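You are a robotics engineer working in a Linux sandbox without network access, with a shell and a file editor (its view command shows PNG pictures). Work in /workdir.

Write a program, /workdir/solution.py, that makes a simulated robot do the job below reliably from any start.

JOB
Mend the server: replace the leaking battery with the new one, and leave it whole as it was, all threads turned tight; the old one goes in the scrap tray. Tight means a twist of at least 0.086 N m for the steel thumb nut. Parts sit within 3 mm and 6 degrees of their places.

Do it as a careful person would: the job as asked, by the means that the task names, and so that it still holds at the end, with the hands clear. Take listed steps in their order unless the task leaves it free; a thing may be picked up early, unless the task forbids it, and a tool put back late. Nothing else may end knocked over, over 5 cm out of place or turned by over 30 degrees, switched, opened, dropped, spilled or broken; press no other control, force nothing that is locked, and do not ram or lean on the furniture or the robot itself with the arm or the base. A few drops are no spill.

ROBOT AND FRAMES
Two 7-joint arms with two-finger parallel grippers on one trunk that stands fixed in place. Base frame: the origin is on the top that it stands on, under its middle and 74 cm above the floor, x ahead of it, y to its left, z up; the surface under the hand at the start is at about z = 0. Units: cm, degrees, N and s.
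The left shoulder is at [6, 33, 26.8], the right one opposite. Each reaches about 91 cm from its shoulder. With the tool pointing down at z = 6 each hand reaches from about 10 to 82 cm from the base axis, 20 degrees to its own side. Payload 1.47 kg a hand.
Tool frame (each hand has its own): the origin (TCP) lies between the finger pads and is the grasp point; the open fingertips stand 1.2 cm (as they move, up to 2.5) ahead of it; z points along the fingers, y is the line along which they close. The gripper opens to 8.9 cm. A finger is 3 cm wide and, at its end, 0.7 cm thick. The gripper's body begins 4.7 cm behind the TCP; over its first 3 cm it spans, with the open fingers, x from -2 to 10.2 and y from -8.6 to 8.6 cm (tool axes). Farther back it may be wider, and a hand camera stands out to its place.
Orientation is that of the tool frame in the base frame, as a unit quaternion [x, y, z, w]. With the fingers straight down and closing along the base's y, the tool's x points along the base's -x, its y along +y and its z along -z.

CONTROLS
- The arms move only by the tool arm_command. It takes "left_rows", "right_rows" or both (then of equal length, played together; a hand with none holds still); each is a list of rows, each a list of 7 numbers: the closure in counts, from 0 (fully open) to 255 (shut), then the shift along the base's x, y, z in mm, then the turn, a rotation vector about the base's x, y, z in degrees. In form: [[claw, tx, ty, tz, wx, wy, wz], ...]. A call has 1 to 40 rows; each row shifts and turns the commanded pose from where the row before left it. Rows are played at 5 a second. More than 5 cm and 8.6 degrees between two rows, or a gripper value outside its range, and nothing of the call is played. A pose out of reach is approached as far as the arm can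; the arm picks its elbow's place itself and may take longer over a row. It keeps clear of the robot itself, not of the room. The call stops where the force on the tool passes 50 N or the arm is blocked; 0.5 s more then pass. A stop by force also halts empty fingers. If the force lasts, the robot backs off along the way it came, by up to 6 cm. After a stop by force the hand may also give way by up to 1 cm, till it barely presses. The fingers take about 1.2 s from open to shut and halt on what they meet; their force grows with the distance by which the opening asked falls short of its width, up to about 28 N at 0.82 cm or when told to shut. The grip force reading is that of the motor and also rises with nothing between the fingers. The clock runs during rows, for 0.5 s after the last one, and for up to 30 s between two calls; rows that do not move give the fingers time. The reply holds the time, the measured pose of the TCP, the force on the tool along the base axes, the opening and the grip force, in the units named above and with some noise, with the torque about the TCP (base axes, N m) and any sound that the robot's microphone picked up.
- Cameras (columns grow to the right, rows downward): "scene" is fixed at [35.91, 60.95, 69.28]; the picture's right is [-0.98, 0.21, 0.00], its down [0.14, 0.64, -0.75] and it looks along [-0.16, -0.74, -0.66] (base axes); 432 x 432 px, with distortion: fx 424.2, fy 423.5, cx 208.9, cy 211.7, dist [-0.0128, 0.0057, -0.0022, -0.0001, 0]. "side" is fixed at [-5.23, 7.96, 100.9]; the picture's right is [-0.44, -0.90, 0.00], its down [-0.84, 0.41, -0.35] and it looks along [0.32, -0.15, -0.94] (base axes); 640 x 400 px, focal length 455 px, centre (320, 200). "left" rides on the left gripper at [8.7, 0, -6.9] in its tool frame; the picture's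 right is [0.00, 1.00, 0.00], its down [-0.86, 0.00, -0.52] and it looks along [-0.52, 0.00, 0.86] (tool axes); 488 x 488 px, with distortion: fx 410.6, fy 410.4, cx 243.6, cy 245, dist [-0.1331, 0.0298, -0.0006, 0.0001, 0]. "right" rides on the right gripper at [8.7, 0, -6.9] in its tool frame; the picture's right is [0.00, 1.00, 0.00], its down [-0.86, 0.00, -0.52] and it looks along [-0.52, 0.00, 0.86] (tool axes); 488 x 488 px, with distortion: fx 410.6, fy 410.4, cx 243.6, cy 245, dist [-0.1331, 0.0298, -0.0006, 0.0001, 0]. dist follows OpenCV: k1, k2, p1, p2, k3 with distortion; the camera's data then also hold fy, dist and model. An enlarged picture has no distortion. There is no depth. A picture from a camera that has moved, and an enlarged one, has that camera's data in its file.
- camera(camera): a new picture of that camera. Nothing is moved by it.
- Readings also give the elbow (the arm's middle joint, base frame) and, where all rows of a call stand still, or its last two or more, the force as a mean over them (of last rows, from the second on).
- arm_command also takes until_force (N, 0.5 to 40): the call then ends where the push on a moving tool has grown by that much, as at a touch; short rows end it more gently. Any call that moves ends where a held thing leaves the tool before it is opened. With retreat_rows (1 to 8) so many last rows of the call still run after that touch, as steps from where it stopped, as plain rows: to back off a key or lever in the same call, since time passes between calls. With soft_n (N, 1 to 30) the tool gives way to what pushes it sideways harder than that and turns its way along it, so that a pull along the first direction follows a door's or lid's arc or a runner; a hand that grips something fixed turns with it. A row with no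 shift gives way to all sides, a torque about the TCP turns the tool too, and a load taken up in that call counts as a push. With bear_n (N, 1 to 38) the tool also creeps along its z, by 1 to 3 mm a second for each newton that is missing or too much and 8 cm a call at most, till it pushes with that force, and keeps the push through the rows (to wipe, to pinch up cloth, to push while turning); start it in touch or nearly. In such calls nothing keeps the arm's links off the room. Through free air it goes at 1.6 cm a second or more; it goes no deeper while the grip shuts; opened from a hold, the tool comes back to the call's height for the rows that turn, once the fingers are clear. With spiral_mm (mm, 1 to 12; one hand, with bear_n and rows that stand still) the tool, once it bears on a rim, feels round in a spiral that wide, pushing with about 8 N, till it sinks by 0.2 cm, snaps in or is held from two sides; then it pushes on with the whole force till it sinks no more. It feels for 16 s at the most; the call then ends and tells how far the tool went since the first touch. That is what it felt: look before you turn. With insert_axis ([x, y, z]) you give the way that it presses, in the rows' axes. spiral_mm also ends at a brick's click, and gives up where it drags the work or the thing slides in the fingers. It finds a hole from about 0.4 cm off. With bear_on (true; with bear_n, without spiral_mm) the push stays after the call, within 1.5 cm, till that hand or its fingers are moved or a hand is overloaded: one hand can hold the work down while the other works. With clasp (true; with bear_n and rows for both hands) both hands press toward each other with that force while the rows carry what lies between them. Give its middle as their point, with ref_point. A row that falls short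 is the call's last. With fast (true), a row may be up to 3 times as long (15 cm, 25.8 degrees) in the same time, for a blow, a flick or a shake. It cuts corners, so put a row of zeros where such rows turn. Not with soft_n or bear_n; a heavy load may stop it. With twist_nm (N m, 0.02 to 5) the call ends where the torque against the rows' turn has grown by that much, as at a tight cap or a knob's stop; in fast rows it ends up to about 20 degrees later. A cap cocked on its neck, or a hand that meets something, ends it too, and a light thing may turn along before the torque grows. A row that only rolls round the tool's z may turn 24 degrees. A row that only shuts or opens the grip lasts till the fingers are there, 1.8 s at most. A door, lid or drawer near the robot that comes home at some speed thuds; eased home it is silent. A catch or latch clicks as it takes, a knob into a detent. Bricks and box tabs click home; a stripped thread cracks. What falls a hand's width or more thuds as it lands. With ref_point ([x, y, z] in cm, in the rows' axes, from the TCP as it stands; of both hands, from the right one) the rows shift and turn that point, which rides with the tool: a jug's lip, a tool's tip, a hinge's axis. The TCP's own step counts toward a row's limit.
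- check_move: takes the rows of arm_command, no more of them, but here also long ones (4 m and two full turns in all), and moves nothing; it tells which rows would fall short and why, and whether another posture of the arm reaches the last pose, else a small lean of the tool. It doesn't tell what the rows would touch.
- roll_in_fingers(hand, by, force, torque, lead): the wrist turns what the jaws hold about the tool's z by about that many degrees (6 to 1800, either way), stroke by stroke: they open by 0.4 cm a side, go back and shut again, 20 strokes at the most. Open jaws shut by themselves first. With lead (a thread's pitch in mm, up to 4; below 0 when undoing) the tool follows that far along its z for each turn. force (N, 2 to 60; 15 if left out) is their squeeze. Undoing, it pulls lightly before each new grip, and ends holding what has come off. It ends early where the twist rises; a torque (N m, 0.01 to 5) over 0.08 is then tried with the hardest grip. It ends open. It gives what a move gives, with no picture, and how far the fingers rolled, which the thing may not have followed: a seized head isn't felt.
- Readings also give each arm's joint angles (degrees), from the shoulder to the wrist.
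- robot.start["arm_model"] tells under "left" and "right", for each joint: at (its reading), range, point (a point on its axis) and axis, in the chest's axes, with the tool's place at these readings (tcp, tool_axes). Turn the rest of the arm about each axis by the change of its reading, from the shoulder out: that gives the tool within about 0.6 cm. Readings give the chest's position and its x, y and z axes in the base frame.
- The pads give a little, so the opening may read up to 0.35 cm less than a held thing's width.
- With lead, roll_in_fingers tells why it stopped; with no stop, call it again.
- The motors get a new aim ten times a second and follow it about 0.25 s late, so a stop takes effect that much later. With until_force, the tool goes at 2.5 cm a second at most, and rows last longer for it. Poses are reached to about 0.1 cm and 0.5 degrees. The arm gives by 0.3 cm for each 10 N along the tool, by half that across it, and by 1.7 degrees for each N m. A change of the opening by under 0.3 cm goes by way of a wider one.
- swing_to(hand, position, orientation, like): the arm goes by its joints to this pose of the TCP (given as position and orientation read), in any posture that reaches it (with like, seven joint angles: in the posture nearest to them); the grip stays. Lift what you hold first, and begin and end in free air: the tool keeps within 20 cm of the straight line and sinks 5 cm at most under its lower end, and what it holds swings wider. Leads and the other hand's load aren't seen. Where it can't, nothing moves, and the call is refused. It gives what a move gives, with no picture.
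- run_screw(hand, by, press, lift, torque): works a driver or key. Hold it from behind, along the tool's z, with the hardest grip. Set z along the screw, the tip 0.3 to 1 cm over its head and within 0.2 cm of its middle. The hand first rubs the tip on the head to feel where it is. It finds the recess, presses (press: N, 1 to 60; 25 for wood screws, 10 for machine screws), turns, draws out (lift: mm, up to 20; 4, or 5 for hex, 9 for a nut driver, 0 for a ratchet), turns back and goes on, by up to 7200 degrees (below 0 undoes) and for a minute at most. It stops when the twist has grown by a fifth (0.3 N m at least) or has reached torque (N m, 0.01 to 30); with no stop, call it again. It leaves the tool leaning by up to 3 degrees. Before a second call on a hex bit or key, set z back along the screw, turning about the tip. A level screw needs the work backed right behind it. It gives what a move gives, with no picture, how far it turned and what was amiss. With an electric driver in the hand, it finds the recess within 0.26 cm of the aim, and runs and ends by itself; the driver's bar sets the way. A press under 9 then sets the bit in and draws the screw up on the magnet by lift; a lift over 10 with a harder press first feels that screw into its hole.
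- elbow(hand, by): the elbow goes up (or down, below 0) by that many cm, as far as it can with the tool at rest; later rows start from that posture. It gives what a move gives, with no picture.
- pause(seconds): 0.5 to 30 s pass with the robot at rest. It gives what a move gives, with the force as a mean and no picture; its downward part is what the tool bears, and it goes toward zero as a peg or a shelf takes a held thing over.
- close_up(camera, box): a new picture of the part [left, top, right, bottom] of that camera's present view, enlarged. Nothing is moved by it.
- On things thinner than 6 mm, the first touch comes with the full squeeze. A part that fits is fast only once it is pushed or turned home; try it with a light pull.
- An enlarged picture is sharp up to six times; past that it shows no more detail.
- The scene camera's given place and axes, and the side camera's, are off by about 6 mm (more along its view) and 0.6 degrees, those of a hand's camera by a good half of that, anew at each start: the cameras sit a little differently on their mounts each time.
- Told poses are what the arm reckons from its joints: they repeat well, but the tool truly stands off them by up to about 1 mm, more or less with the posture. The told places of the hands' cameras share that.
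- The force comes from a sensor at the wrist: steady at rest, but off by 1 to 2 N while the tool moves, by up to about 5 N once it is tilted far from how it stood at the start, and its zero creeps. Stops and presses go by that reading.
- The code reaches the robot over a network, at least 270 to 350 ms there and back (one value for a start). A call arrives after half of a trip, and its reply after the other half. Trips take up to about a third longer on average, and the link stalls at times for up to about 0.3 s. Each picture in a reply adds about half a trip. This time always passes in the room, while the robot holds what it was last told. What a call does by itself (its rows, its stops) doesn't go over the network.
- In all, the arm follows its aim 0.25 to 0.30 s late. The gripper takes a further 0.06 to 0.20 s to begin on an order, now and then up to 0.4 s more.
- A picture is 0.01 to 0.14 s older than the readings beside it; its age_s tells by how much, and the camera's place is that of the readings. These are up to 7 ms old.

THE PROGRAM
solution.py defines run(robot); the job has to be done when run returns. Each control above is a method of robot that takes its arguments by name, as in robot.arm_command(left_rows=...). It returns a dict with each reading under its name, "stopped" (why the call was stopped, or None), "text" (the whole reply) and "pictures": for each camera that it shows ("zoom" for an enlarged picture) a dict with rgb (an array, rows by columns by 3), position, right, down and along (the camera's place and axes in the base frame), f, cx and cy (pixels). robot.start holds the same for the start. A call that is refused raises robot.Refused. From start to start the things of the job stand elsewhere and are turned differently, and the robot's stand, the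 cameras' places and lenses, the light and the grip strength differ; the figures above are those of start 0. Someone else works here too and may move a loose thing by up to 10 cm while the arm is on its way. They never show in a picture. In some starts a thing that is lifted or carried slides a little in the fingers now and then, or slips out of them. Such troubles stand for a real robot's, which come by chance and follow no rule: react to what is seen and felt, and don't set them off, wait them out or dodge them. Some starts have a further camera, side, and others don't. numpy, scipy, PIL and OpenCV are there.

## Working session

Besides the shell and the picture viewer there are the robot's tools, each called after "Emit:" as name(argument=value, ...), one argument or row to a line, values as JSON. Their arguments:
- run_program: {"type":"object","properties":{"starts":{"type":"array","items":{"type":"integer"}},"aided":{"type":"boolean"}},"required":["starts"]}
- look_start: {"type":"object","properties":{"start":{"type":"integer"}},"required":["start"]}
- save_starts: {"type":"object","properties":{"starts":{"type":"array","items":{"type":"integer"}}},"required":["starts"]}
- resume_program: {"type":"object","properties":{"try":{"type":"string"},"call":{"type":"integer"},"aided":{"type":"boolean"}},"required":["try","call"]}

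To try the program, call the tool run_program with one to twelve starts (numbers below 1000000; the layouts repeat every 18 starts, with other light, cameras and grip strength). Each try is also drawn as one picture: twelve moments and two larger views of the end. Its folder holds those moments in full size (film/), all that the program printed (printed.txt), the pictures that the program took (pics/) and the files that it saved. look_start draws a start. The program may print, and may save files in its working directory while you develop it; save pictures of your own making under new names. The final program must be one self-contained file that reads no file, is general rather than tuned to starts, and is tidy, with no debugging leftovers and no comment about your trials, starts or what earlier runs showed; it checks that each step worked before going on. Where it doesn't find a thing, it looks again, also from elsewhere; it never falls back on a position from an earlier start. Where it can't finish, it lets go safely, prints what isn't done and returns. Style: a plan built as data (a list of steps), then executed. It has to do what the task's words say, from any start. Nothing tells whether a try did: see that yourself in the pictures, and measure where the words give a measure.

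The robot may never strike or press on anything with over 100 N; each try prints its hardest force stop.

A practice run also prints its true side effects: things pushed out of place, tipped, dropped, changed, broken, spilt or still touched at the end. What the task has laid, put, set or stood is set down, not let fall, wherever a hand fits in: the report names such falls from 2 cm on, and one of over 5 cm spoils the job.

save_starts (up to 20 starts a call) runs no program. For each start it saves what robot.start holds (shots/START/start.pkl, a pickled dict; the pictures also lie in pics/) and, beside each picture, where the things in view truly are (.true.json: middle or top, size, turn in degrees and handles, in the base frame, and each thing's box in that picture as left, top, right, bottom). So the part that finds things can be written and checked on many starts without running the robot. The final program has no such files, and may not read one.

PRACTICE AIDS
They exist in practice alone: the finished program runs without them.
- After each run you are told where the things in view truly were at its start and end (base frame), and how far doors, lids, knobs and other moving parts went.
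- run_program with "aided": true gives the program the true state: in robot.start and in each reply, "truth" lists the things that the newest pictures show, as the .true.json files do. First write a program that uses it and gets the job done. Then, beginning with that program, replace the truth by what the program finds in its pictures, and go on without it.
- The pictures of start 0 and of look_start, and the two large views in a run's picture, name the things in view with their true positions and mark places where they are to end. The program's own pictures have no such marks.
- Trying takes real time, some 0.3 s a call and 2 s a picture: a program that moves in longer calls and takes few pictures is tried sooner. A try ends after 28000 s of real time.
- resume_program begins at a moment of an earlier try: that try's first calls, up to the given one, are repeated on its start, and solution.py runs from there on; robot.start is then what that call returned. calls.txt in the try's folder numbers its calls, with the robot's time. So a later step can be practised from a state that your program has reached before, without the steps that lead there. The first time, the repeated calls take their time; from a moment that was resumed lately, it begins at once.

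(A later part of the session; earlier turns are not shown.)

View /tmp/m310.png

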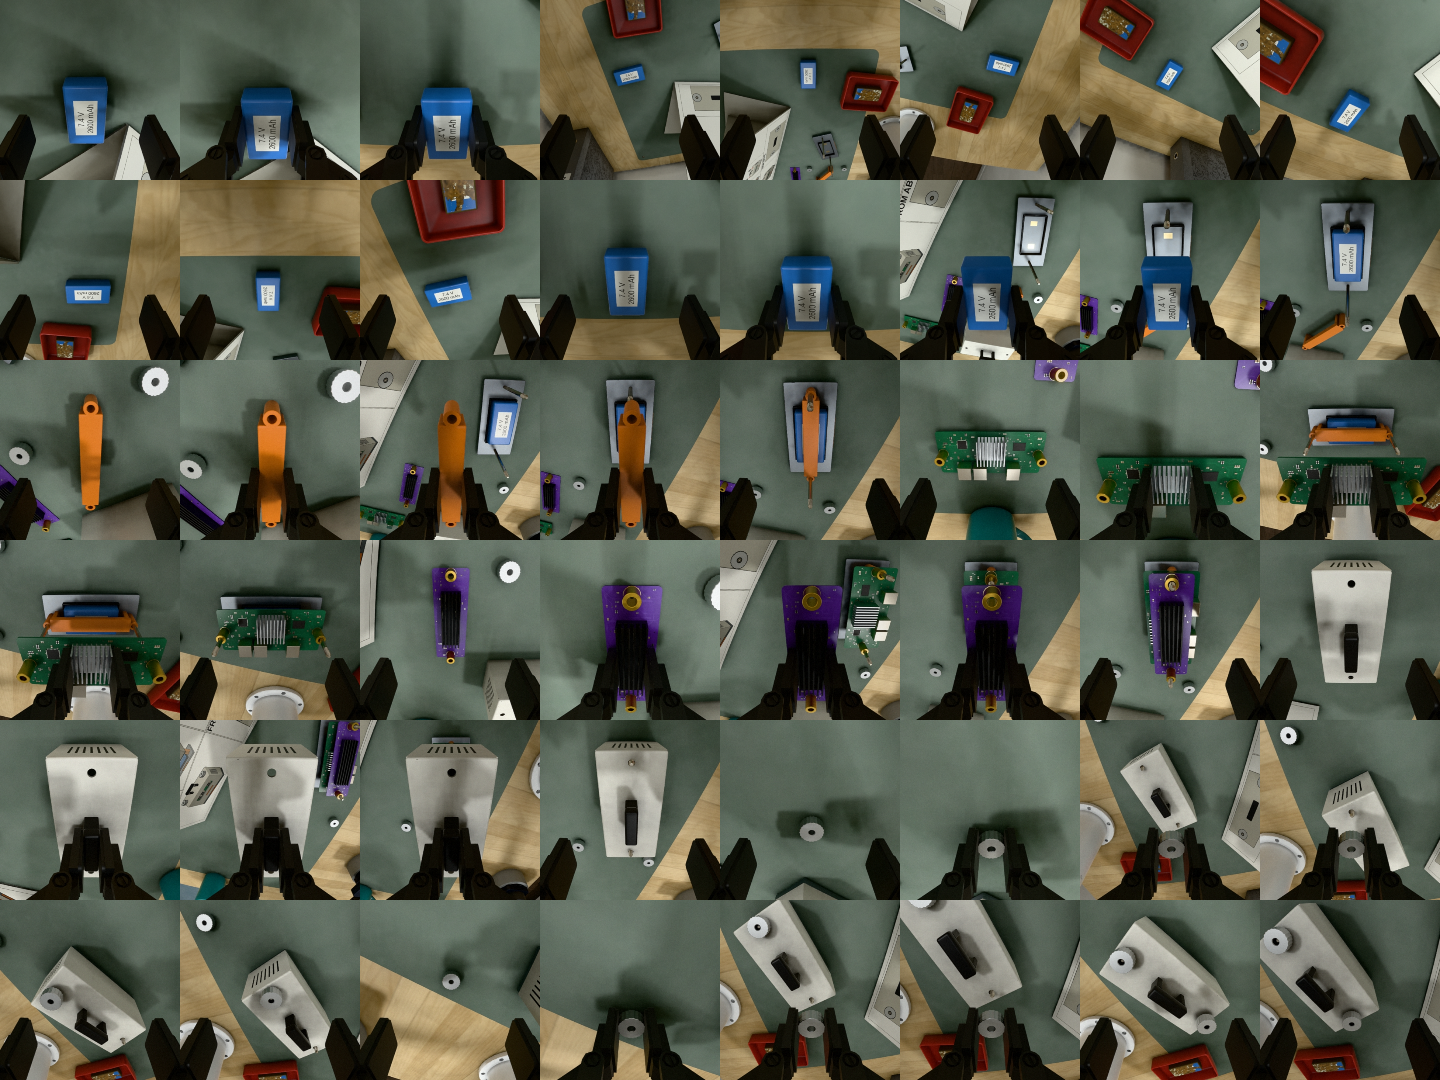

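Emit:
run_program(
  starts=[318,319,320,321,322,323,4018,5027,6023,7026,8013,9010],
)

```text
start 318: the program ran to its end; ended at 1511 s after 827 calls; force stops 0; side effects: none; picture: runs/051_start318/film.png
truly, at the start (base frame, cm): server base middle [12.4, -12.7, 4.4], turned -58.0 degrees; new battery middle [30.4, -22.6, 1.0], turned 76.0 degrees; server cover middle [12.4, -12.7, 5.7], turned -58.0 degrees; steel thumb nut middle [9.5, -8.0, 8.5], turned -58.0 degrees; steel thumb nut middle [15.2, -17.4, 8.5], turned -58.0 degrees; scrap tray top [23.3, -38.4, 0.3], turned -14.0 degrees; server leaflet middle [52.7, -17.1, 13.3], turned -107.0 degrees; scrap tray middle [23.3, -38.4, 1.5], turned -14.0 degrees; box file middle [64.5, -70.0, 18.0], turned -90.0 degrees
truly, at the end (base frame, cm): server base middle [12.7, -12.5, 4.4], turned -58.0 degrees; new battery middle [12.8, -12.5, 2.0], turned -58.0 degrees; server cover middle [12.7, -12.5, 5.7], turned -58.0 degrees; steel thumb nut middle [9.8, -7.8, 8.5], turned 149.0 degrees; steel thumb nut middle [15.7, -17.2, 8.5], turned 137.0 degrees; leaking battery middle [23.3, -38.6, 1.4], turned -134.0 degrees; scrap tray top [23.3, -38.4, 0.3], turned -14.0 degrees; server leaflet middle [52.7, -17.1, 13.3], turned -107.0 degrees; coffee mug middle [47.0, 27.0, 4.8], turned 168.0 degrees
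Trying again to lay the battery clamp aside: the battery clamp slipped out of the fingers.
The server is mended.

start 319: the program ran to its end; ended at 1424 s after 740 calls; force stops 0; side effects: none; picture: runs/051_start319/film.png
truly, at the start (base frame, cm): server base middle [36.0, 13.0, 4.4], turned -145.0 degrees; new battery middle [27.2, 0.0, 1.0], turned 128.0 degrees; battery clamp middle [36.0, 13.0, 2.4], turned -145.0 degrees; main board middle [36.0, 13.0, 4.9], turned -145.0 degrees; server cover middle [36.0, 13.0, 5.7], turned -145.0 degrees; steel thumb nut middle [40.5, 16.2, 8.5], turned -145.0 degrees; steel thumb nut middle [31.5, 9.9, 8.5], turned -145.0 degrees; leaking battery middle [36.0, 13.0, 2.0], turned -145.0 degrees; scrap tray top [26.1, -23.1, 0.3], turned 11.0 degrees; server leaflet middle [57.4, -5.2, 13.3], turned -93.0 degrees; coffee mug middle [47.1, 47.0, 4.8], turned 168.0 degrees; scrap tray middle [26.1, -23.1, 1.5], turned 11.0 degrees
truly, at the end (base frame, cm): server base middle [36.2, 13.5, 4.4], turned -148.0 degrees; new battery middle [36.2, 13.5, 2.0], turned -148.0 degrees; battery clamp middle [36.2, 13.5, 2.4], turned -148.0 degrees; main board middle [36.2, 13.5, 4.9], turned -148.0 degrees; server cover middle [36.2, 13.5, 5.7], turned -148.0 degrees; steel thumb nut middle [40.8, 16.4, 8.5], turned 78.0 degrees; steel thumb nut middle [31.5, 10.6, 8.5], turned 69.0 degrees; leaking battery middle [26.3, -23.0, 1.4], turned 12.0 degrees; scrap tray top [26.1, -23.1, 0.3], turned 11.0 degrees; server leaflet middle [57.4, -5.2, 13.3], turned -93.0 degrees; scrap tray middle [26.1, -23.1, 1.5], turned 11.0 degrees
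Trying again to put back the cover: the cover is not where it was.
The server is mended.

start 320: the program ran to its end; ended at 1634 s after 872 calls; force stops 0; side effects: none; picture: runs/051_start320/film.png
truly, at the start (base frame, cm): server base middle [24.8, 15.7, 4.4], turned -86.0 degrees; new battery middle [34.3, -1.1, 1.0], turned 92.0 degrees; server cover middle [24.8, 15.7, 5.7], turned -86.0 degrees; steel thumb nut middle [24.5, 21.2, 8.5], turned -86.0 degrees; steel thumb nut middle [25.2, 10.2, 8.5], turned -86.0 degrees; scrap tray top [24.1, -24.8, 0.3], turned -27.0 degrees; server leaflet middle [51.0, 1.7, 13.3], turned -92.0 degrees; coffee mug middle [47.0, 47.0, 4.8], turned 168.0 degrees
truly, at the end (base frame, cm): server base middle [24.4, 16.2, 4.4], turned -90.0 degrees; new battery middle [24.4, 16.2, 2.0], turned -90.0 degrees; drive board middle [24.4, 16.2, 6.8], turned -91.0 degrees; server cover middle [24.5, 16.2, 5.7], turned -90.0 degrees; steel thumb nut middle [24.5, 21.7, 8.5], turned 123.0 degrees; steel thumb nut middle [24.4, 10.7, 8.5], turned 120.0 degrees; leaking battery middle [24.4, -24.8, 1.4], turned -27.0 degrees; scrap tray top [24.1, -24.8, 0.3], turned -27.0 degrees; server leaflet middle [51.0, 1.7, 13.3], turned -92.0 degrees; scrap tray middle [24.1, -24.8, 1.5], turned -27.0 degrees
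Trying again to put back the main board: the main board slipped out of the fingers.
Trying again to put back the main board: the hand met something on its way to the main board.
The server is mended.

start 321: the program ran to its end; ended at 1439 s after 760 calls; force stops 0; side effects: none; picture: runs/051_start321/film.png
truly, at the start (base frame, cm): server base middle [22.8, -21.6, 4.4], turned -78.0 degrees; new battery middle [21.1, -37.0, 1.0], turned -17.0 degrees; server cover middle [22.8, -21.6, 5.7], turned -78.0 degrees; steel thumb nut middle [21.6, -16.2, 8.5], turned -78.0 degrees; steel thumb nut middle [24.0, -26.9, 8.5], turned -78.0 degrees; server leaflet middle [48.4, -19.3, 13.3], turned -102.0 degrees; coffee mug middle [47.1, 17.0, 4.8], turned 168.0 degrees; box file middle [64.5, -80.0, 18.0], turned -90.0 degrees; scrap tray middle [14.9, -51.8, 1.5], turned -28.0 degrees
truly, at the end (base frame, cm): server base middle [22.6, -22.5, 4.4], turned -76.0 degrees; new battery middle [22.7, -22.6, 2.0], turned -76.0 degrees; server cover middle [22.6, -22.6, 5.7], turned -76.0 degrees; steel thumb nut middle [21.3, -17.2, 8.5], turned 129.0 degrees; steel thumb nut middle [23.9, -27.9, 8.5], turned 158.0 degrees; leaking battery middle [15.1, -51.6, 1.4], turned 152.0 degrees; scrap tray top [14.9, -51.8, 0.3], turned -28.0 degrees; server leaflet middle [48.4, -19.3, 13.3], turned -102.0 degrees
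Trying again to unscrew the right nut and lay it aside: the right nut slipped out of the fingers.
The server is mended.

start 322: the program ran to its end; ended at 1317 s after 726 calls; force stops 0; side effects: none; picture: runs/051_start322/film.png
truly, at the start (base frame, cm): server base middle [16.7, 0.5, 4.4], turned -106.0 degrees; new battery middle [26.4, -10.0, 1.0], turned -95.0 degrees; server cover middle [16.7, 0.5, 5.7], turned -106.0 degrees; steel thumb nut middle [18.2, 5.8, 8.5], turned -106.0 degrees; steel thumb nut middle [15.2, -4.8, 8.5], turned -106.0 degrees; scrap tray top [24.4, -24.3, 0.3], turned -20.0 degrees; server leaflet middle [56.3, -12.2, 13.3], turned -99.0 degrees; scrap tray middle [24.4, -24.3, 1.5], turned -20.0 degrees; coffee mug middle [47.1, 42.0, 4.8], turned 168.0 degrees
truly, at the end (base frame, cm): server base middle [16.2, 0.9, 4.4], turned -112.0 degrees; new battery middle [16.3, 0.9, 2.0], turned -112.0 degrees; server cover middle [16.2, 0.9, 5.7], turned -112.0 degrees; steel thumb nut middle [18.3, 6.0, 8.5], turned 46.0 degrees; steel thumb nut middle [14.2, -4.2, 8.5], turned 98.0 degrees; leaking battery middle [24.4, -24.5, 1.4], turned -20.0 degrees; scrap tray top [24.4, -24.3, 0.3], turned -20.0 degrees; server leaflet middle [56.3, -12.2, 13.3], turned -99.0 degrees; scrap tray middle [24.4, -24.3, 1.5], turned -20.0 degrees
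Trying again to put in the new battery: the new battery is not where it was.
The server is mended.

start 323: the program ran to its end; ended at 1303 s after 736 calls; force stops 0; side effects: none; picture: runs/051_start323/film.png
truly, at the start (base frame, cm): server base middle [24.7, 24.0, 4.4], turned -63.0 degrees; new battery middle [30.0, 3.0, 1.0], turned 116.0 degrees; main board middle [24.7, 24.0, 4.9], turned -63.0 degrees; server cover middle [24.7, 24.0, 5.7], turned -63.0 degrees; steel thumb nut middle [22.1, 28.9, 8.5], turned -63.0 degrees; steel thumb nut middle [27.2, 19.1, 8.5], turned -63.0 degrees; scrap tray top [18.2, -14.8, 0.3], turned -36.0 degrees; server leaflet middle [61.4, 19.2, 13.3], turned -93.0 degrees; coffee mug middle [47.1, 57.0, 4.8], turned 168.0 degrees; scrap tray middle [18.2, -14.8, 1.5], turned -36.0 degrees
truly, at the end (base frame, cm): server base middle [24.1, 23.8, 4.4], turned -67.0 degrees; new battery middle [24.1, 23.9, 2.0], turned -67.0 degrees; main board middle [24.1, 23.9, 4.9], turned -67.0 degrees; server cover middle [24.1, 23.9, 5.7], turned -68.0 degrees; steel thumb nut middle [22.0, 28.9, 8.5], turned 13.0 degrees; steel thumb nut middle [26.3, 18.8, 8.5], turned 146.0 degrees; leaking battery middle [18.4, -14.8, 1.4], turned 144.0 degrees; scrap tray top [18.2, -14.8, 0.3], turned -36.0 degrees; scrap tray middle [18.2, -14.8, 1.5], turned -36.0 degrees; server leaflet middle [61.4, 19.2, 13.3], turned -93.0 degrees
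The server is mended.

start 4018: the program ran to its end; ended at 1475 s after 803 calls; force stops 0; side effects: none; picture: runs/051_start4018/film.png
truly, at the start (base frame, cm): server base middle [26.2, -25.9, 4.4], turned -73.0 degrees; new battery middle [9.4, -18.7, 1.0], turned 9.0 degrees; server cover middle [26.2, -25.9, 5.7], turned -73.0 degrees; steel thumb nut middle [24.6, -20.6, 8.5], turned -73.0 degrees; steel thumb nut middle [27.8, -31.1, 8.5], turned -73.0 degrees; server leaflet middle [52.1, -25.6, 13.3], turned -106.0 degrees; scrap tray middle [16.6, -48.8, 1.5], turned -6.0 degrees; box file middle [59.5, -75.0, 18.0], turned -90.0 degrees; coffee mug middle [42.0, 22.0, 4.8], turned 168.0 degrees
truly, at the end (base frame, cm): server base middle [25.7, -25.3, 4.4], turned -72.0 degrees; new battery middle [25.7, -25.3, 2.0], turned -72.0 degrees; server cover middle [25.7, -25.2, 5.7], turned -72.0 degrees; steel thumb nut middle [24.0, -20.0, 8.5], turned 142.0 degrees; steel thumb nut middle [27.4, -30.5, 8.5], turned 128.0 degrees; leaking battery middle [16.8, -48.8, 1.4], turned 174.0 degrees; scrap tray top [16.6, -48.8, 0.3], turned -6.0 degrees; server leaflet middle [52.1, -25.6, 13.3], turned -106.0 degrees
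The server is mended.

start 5027: the program ran to its end; ended at 1854 s after 966 calls; force stops 0; side effects: none; picture: runs/051_start5027/film.png
truly, at the start (base frame, cm): server base middle [11.3, 13.3, 4.4], turned -120.0 degrees; new battery middle [16.1, -8.8, 1.0], turned -55.0 degrees; main board middle [11.3, 13.3, 4.9], turned -120.0 degrees; server cover middle [11.3, 13.3, 5.7], turned -120.0 degrees; steel thumb nut middle [14.0, 18.0, 8.5], turned -120.0 degrees; steel thumb nut middle [8.5, 8.5, 8.5], turned -120.0 degrees; scrap tray top [29.5, 15.3, 0.3], turned 135.0 degrees; coffee mug middle [47.1, 52.0, 4.8], turned 168.0 degrees; scrap tray middle [29.5, 15.3, 1.5], turned 135.0 degrees; pen pot middle [71.5, 53.0, 4.9], turned -90.0 degrees; server leaflet middle [60.9, 3.2, 13.3], turned -89.0 degrees
truly, at the end (base frame, cm): server base middle [11.7, 13.7, 4.4], turned -119.0 degrees; new battery middle [11.7, 13.7, 2.0], turned -120.0 degrees; main board middle [11.8, 13.7, 4.9], turned -119.0 degrees; server cover middle [11.8, 13.7, 5.7], turned -119.0 degrees; steel thumb nut middle [14.4, 18.4, 8.5], turned 110.0 degrees; steel thumb nut middle [9.0, 8.9, 8.5], turned 24.0 degrees; leaking battery middle [29.4, 15.4, 1.4], turned -45.0 degrees; scrap tray top [29.5, 15.3, 0.3], turned 135.0 degrees; server leaflet middle [60.9, 3.2, 13.3], turned -89.0 degrees; scrap tray middle [29.5, 15.3, 1.5], turned 135.0 degrees
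Trying again to screw the right nut on tight: the right nut slipped out of the fingers.
The server is mended.

start 6023: the program ran to its end; ended at 1433 s after 755 calls; force stops 0; side effects: none; picture: runs/051_start6023/film.png
truly, at the start (base frame, cm): server base middle [21.5, -36.3, 4.4], turned -95.0 degrees; new battery middle [9.9, -50.8, 1.0], turned 177.0 degrees; main board middle [21.5, -36.3, 4.9], turned -95.0 degrees; server cover middle [21.5, -36.3, 5.7], turned -95.0 degrees; steel thumb nut middle [22.0, -30.9, 8.5], turned -95.0 degrees; steel thumb nut middle [21.0, -41.8, 8.5], turned -95.0 degrees; scrap tray top [28.7, -56.6, 0.3], turned 9.0 degrees; coffee mug middle [47.1, 7.0, 4.8], turned 168.0 degrees; scrap tray middle [28.7, -56.6, 1.5], turned 9.0 degrees
truly, at the end (base frame, cm): server base middle [21.3, -35.8, 4.4], turned -95.0 degrees; new battery middle [21.3, -35.7, 2.0], turned -95.0 degrees; main board middle [21.3, -35.8, 4.9], turned -95.0 degrees; server cover middle [21.3, -35.7, 5.7], turned -95.0 degrees; steel thumb nut middle [21.8, -30.3, 8.5], turned 58.0 degrees; steel thumb nut middle [20.8, -41.2, 8.5], turned 113.0 degrees; leaking battery middle [28.5, -56.6, 1.4], turned 9.0 degrees; scrap tray top [28.7, -56.6, 0.3], turned 9.0 degrees; coffee mug middle [47.1, 7.0, 4.8], turned 168.0 degrees
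The server is mended.

start 7026: the program ran to its end; ended at 1653 s after 856 calls; force stops 0; side effects: none; picture: runs/051_start7026/film.png
truly, at the start (base frame, cm): server base middle [31.3, 13.9, 4.4], turned -50.0 degrees; new battery middle [12.0, 6.1, 1.0], turned -144.0 degrees; main board middle [31.3, 13.9, 4.9], turned -50.0 degrees; server cover middle [31.3, 13.9, 5.7], turned -50.0 degrees; steel thumb nut middle [27.8, 18.1, 8.5], turned -50.0 degrees; steel thumb nut middle [34.9, 9.7, 8.5], turned -50.0 degrees; scrap tray top [22.0, -24.1, 0.3], turned -26.0 degrees; server leaflet middle [52.6, 3.2, 13.3], turned -84.0 degrees; coffee mug middle [47.1, 47.0, 4.8], turned 168.0 degrees
truly, at the end (base frame, cm): server base middle [30.7, 14.5, 4.4], turned -50.0 degrees; new battery middle [30.7, 14.5, 2.0], turned -50.0 degrees; main board middle [30.6, 14.5, 4.9], turned -51.0 degrees; server cover middle [30.7, 14.6, 5.7], turned -51.0 degrees; steel thumb nut middle [27.2, 18.8, 8.5], turned 143.0 degrees; steel thumb nut middle [34.2, 10.3, 8.5], turned 154.0 degrees; leaking battery middle [22.1, -24.3, 1.4], turned -26.0 degrees; scrap tray top [22.0, -24.1, 0.3], turned -26.0 degrees; server leaflet middle [52.6, 3.2, 13.3], turned -84.0 degrees; scrap tray middle [22.0, -24.1, 1.5], turned -26.0 degrees
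Trying again to put in the new battery: the new battery slipped out of the fingers.
The server is mended.

start 8013: the program ran to its end; ended at 1414 s after 820 calls; force stops 0; side effects: none; picture: runs/051_start8013/film.png
truly, at the start (base frame, cm): server base middle [31.1, 16.3, 4.4], turned -110.0 degrees; new battery middle [29.2, 1.0, 1.0], turned -53.0 degrees; main board middle [31.1, 16.3, 4.9], turned -110.0 degrees; server cover middle [31.1, 16.3, 5.7], turned -110.0 degrees; steel thumb nut middle [33.0, 21.5, 8.5], turned -110.0 degrees; steel thumb nut middle [29.3, 11.1, 8.5], turned -110.0 degrees; leaking battery middle [31.1, 16.3, 2.0], turned -110.0 degrees; scrap tray top [24.9, -24.7, 0.3], turned 21.0 degrees; coffee mug middle [47.1, 47.0, 4.8], turned 168.0 degrees; server leaflet middle [62.5, -0.3, 13.3], turned -91.0 degrees; pen pot middle [71.5, 48.0, 4.9], turned -90.0 degrees
truly, at the end (base frame, cm): server base middle [30.9, 16.1, 4.4], turned -108.0 degrees; new battery middle [31.0, 16.2, 2.0], turned -109.0 degrees; main board middle [31.0, 16.1, 4.9], turned -108.0 degrees; server cover middle [31.0, 16.1, 5.7], turned -109.0 degrees; steel thumb nut middle [32.7, 21.4, 8.5], turned 98.0 degrees; steel thumb nut middle [29.2, 10.9, 8.5], turned 90.0 degrees; leaking battery middle [24.9, -24.9, 1.4], turned 21.0 degrees; scrap tray top [24.9, -24.7, 0.3], turned 21.0 degrees; server leaflet middle [62.5, -0.3, 13.3], turned -91.0 degrees; scrap tray middle [24.9, -24.7, 1.5], turned 21.0 degrees
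Trying again to unscrew the right nut and lay it aside: the right nut slipped out of the fingers.
Trying again to lay the drive board aside: the drive board slipped out of the fingers.
Trying again to put back the main board: the main board slipped out of the fingers.
The server is mended.

start 9010: the program ran to its end; ended at 1389 s after 767 calls; force stops 0; side effects: none; picture: runs/051_start9010/film.png
truly, at the start (base frame, cm): server base middle [34.4, -20.3, 4.4], turned -11.0 degrees; new battery middle [28.4, -9.9, 1.0], turned 117.0 degrees; server cover middle [34.4, -20.3, 5.7], turned -11.0 degrees; steel thumb nut middle [29.0, -19.3, 8.5], turned -11.0 degrees; steel thumb nut middle [39.8, -21.3, 8.5], turned -11.0 degrees; scrap tray top [24.8, -36.0, 0.3], turned -21.0 degrees; server leaflet middle [56.5, -16.8, 13.3], turned -94.0 degrees; box file middle [64.5, -70.0, 18.0], turned -90.0 degrees; scrap tray middle [24.8, -36.0, 1.5], turned -21.0 degrees; coffee mug middle [47.0, 27.0, 4.8], turned 168.0 degrees
truly, at the end (base frame, cm): server base middle [34.7, -20.1, 4.4], turned -12.0 degrees; new battery middle [34.7, -20.0, 2.0], turned -12.0 degrees; main board middle [34.7, -20.1, 4.9], turned -12.0 degrees; server cover middle [34.8, -20.1, 5.7], turned -13.0 degrees; steel thumb nut middle [29.3, -18.9, 8.5], turned -176.0 degrees; steel thumb nut middle [40.1, -21.2, 8.5], turned -30.0 degrees; leaking battery middle [24.9, -36.3, 1.4], turned -21.0 degrees; scrap tray top [24.8, -36.0, 0.3], turned -21.0 degrees; server leaflet middle [56.5, -16.8, 13.3], turned -94.0 degrees; coffee mug middle [47.0, 27.0, 4.8], turned 168.0 degrees
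The server is mended.
```

```bash
cd /workdir; cmp solution.py runs/051_start318/solution.py && echo same; grep -nE "^import|^from|truth|pickle" solution.py; python - <<'EOF'
import glob,cv2,numpy as np
ims=[]
for r in sorted(glob.glob('/workdir/runs/051_*')):
    a=cv2.imread(r+'/film.png')[400:600,1020:1220];b=cv2.imread(sorted(glob.glob(r+'/pics/*.png'))[-1])
    o=np.hstack([cv2.resize(a,(250,250)),cv2.resize(b,(250,250))]);cv2.putText(o,r.split('start')[1],(4,18),0,.6,(0,255,255),2);ims.append(o)
cv2.imwrite('/tmp/ends.png',np.vstack([np.hstack(ims[i:i+3]) for i in range(0,12,3)]))
EOF
```

```text
same
8:import itertools
9:from collections import namedtuple
10:from functools import cache, cached_property
12:import cv2
13:import numpy as np
14:from numpy.linalg import inv, norm
15:from scipy import ndimage
16:from scipy.spatial.transform import Rotation
```

View /tmp/ends.png

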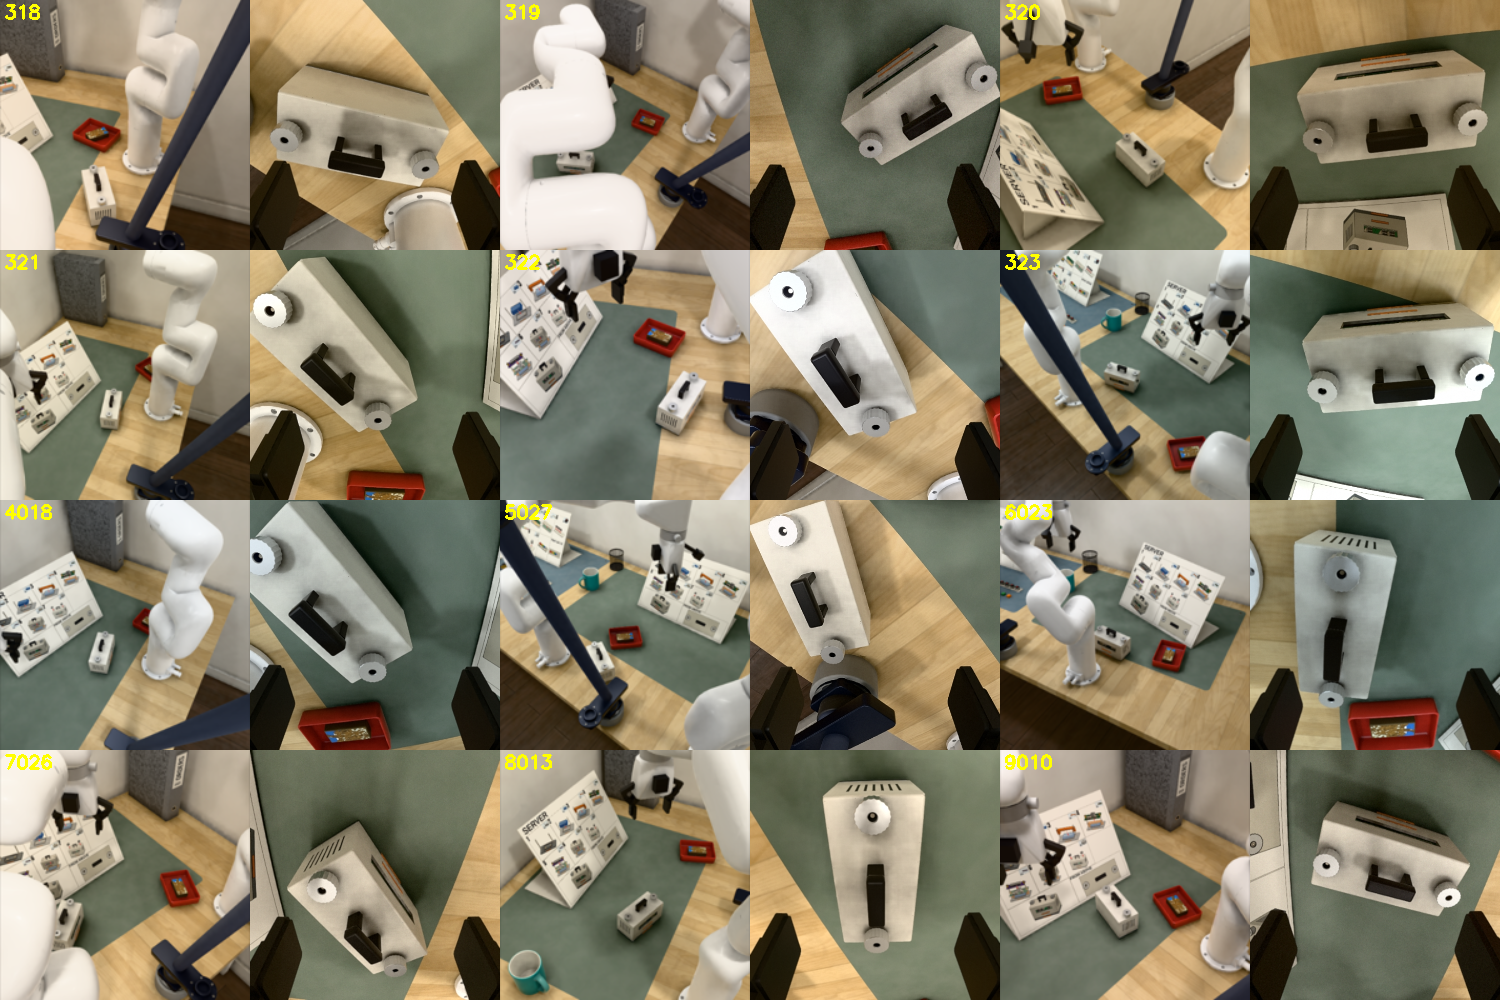

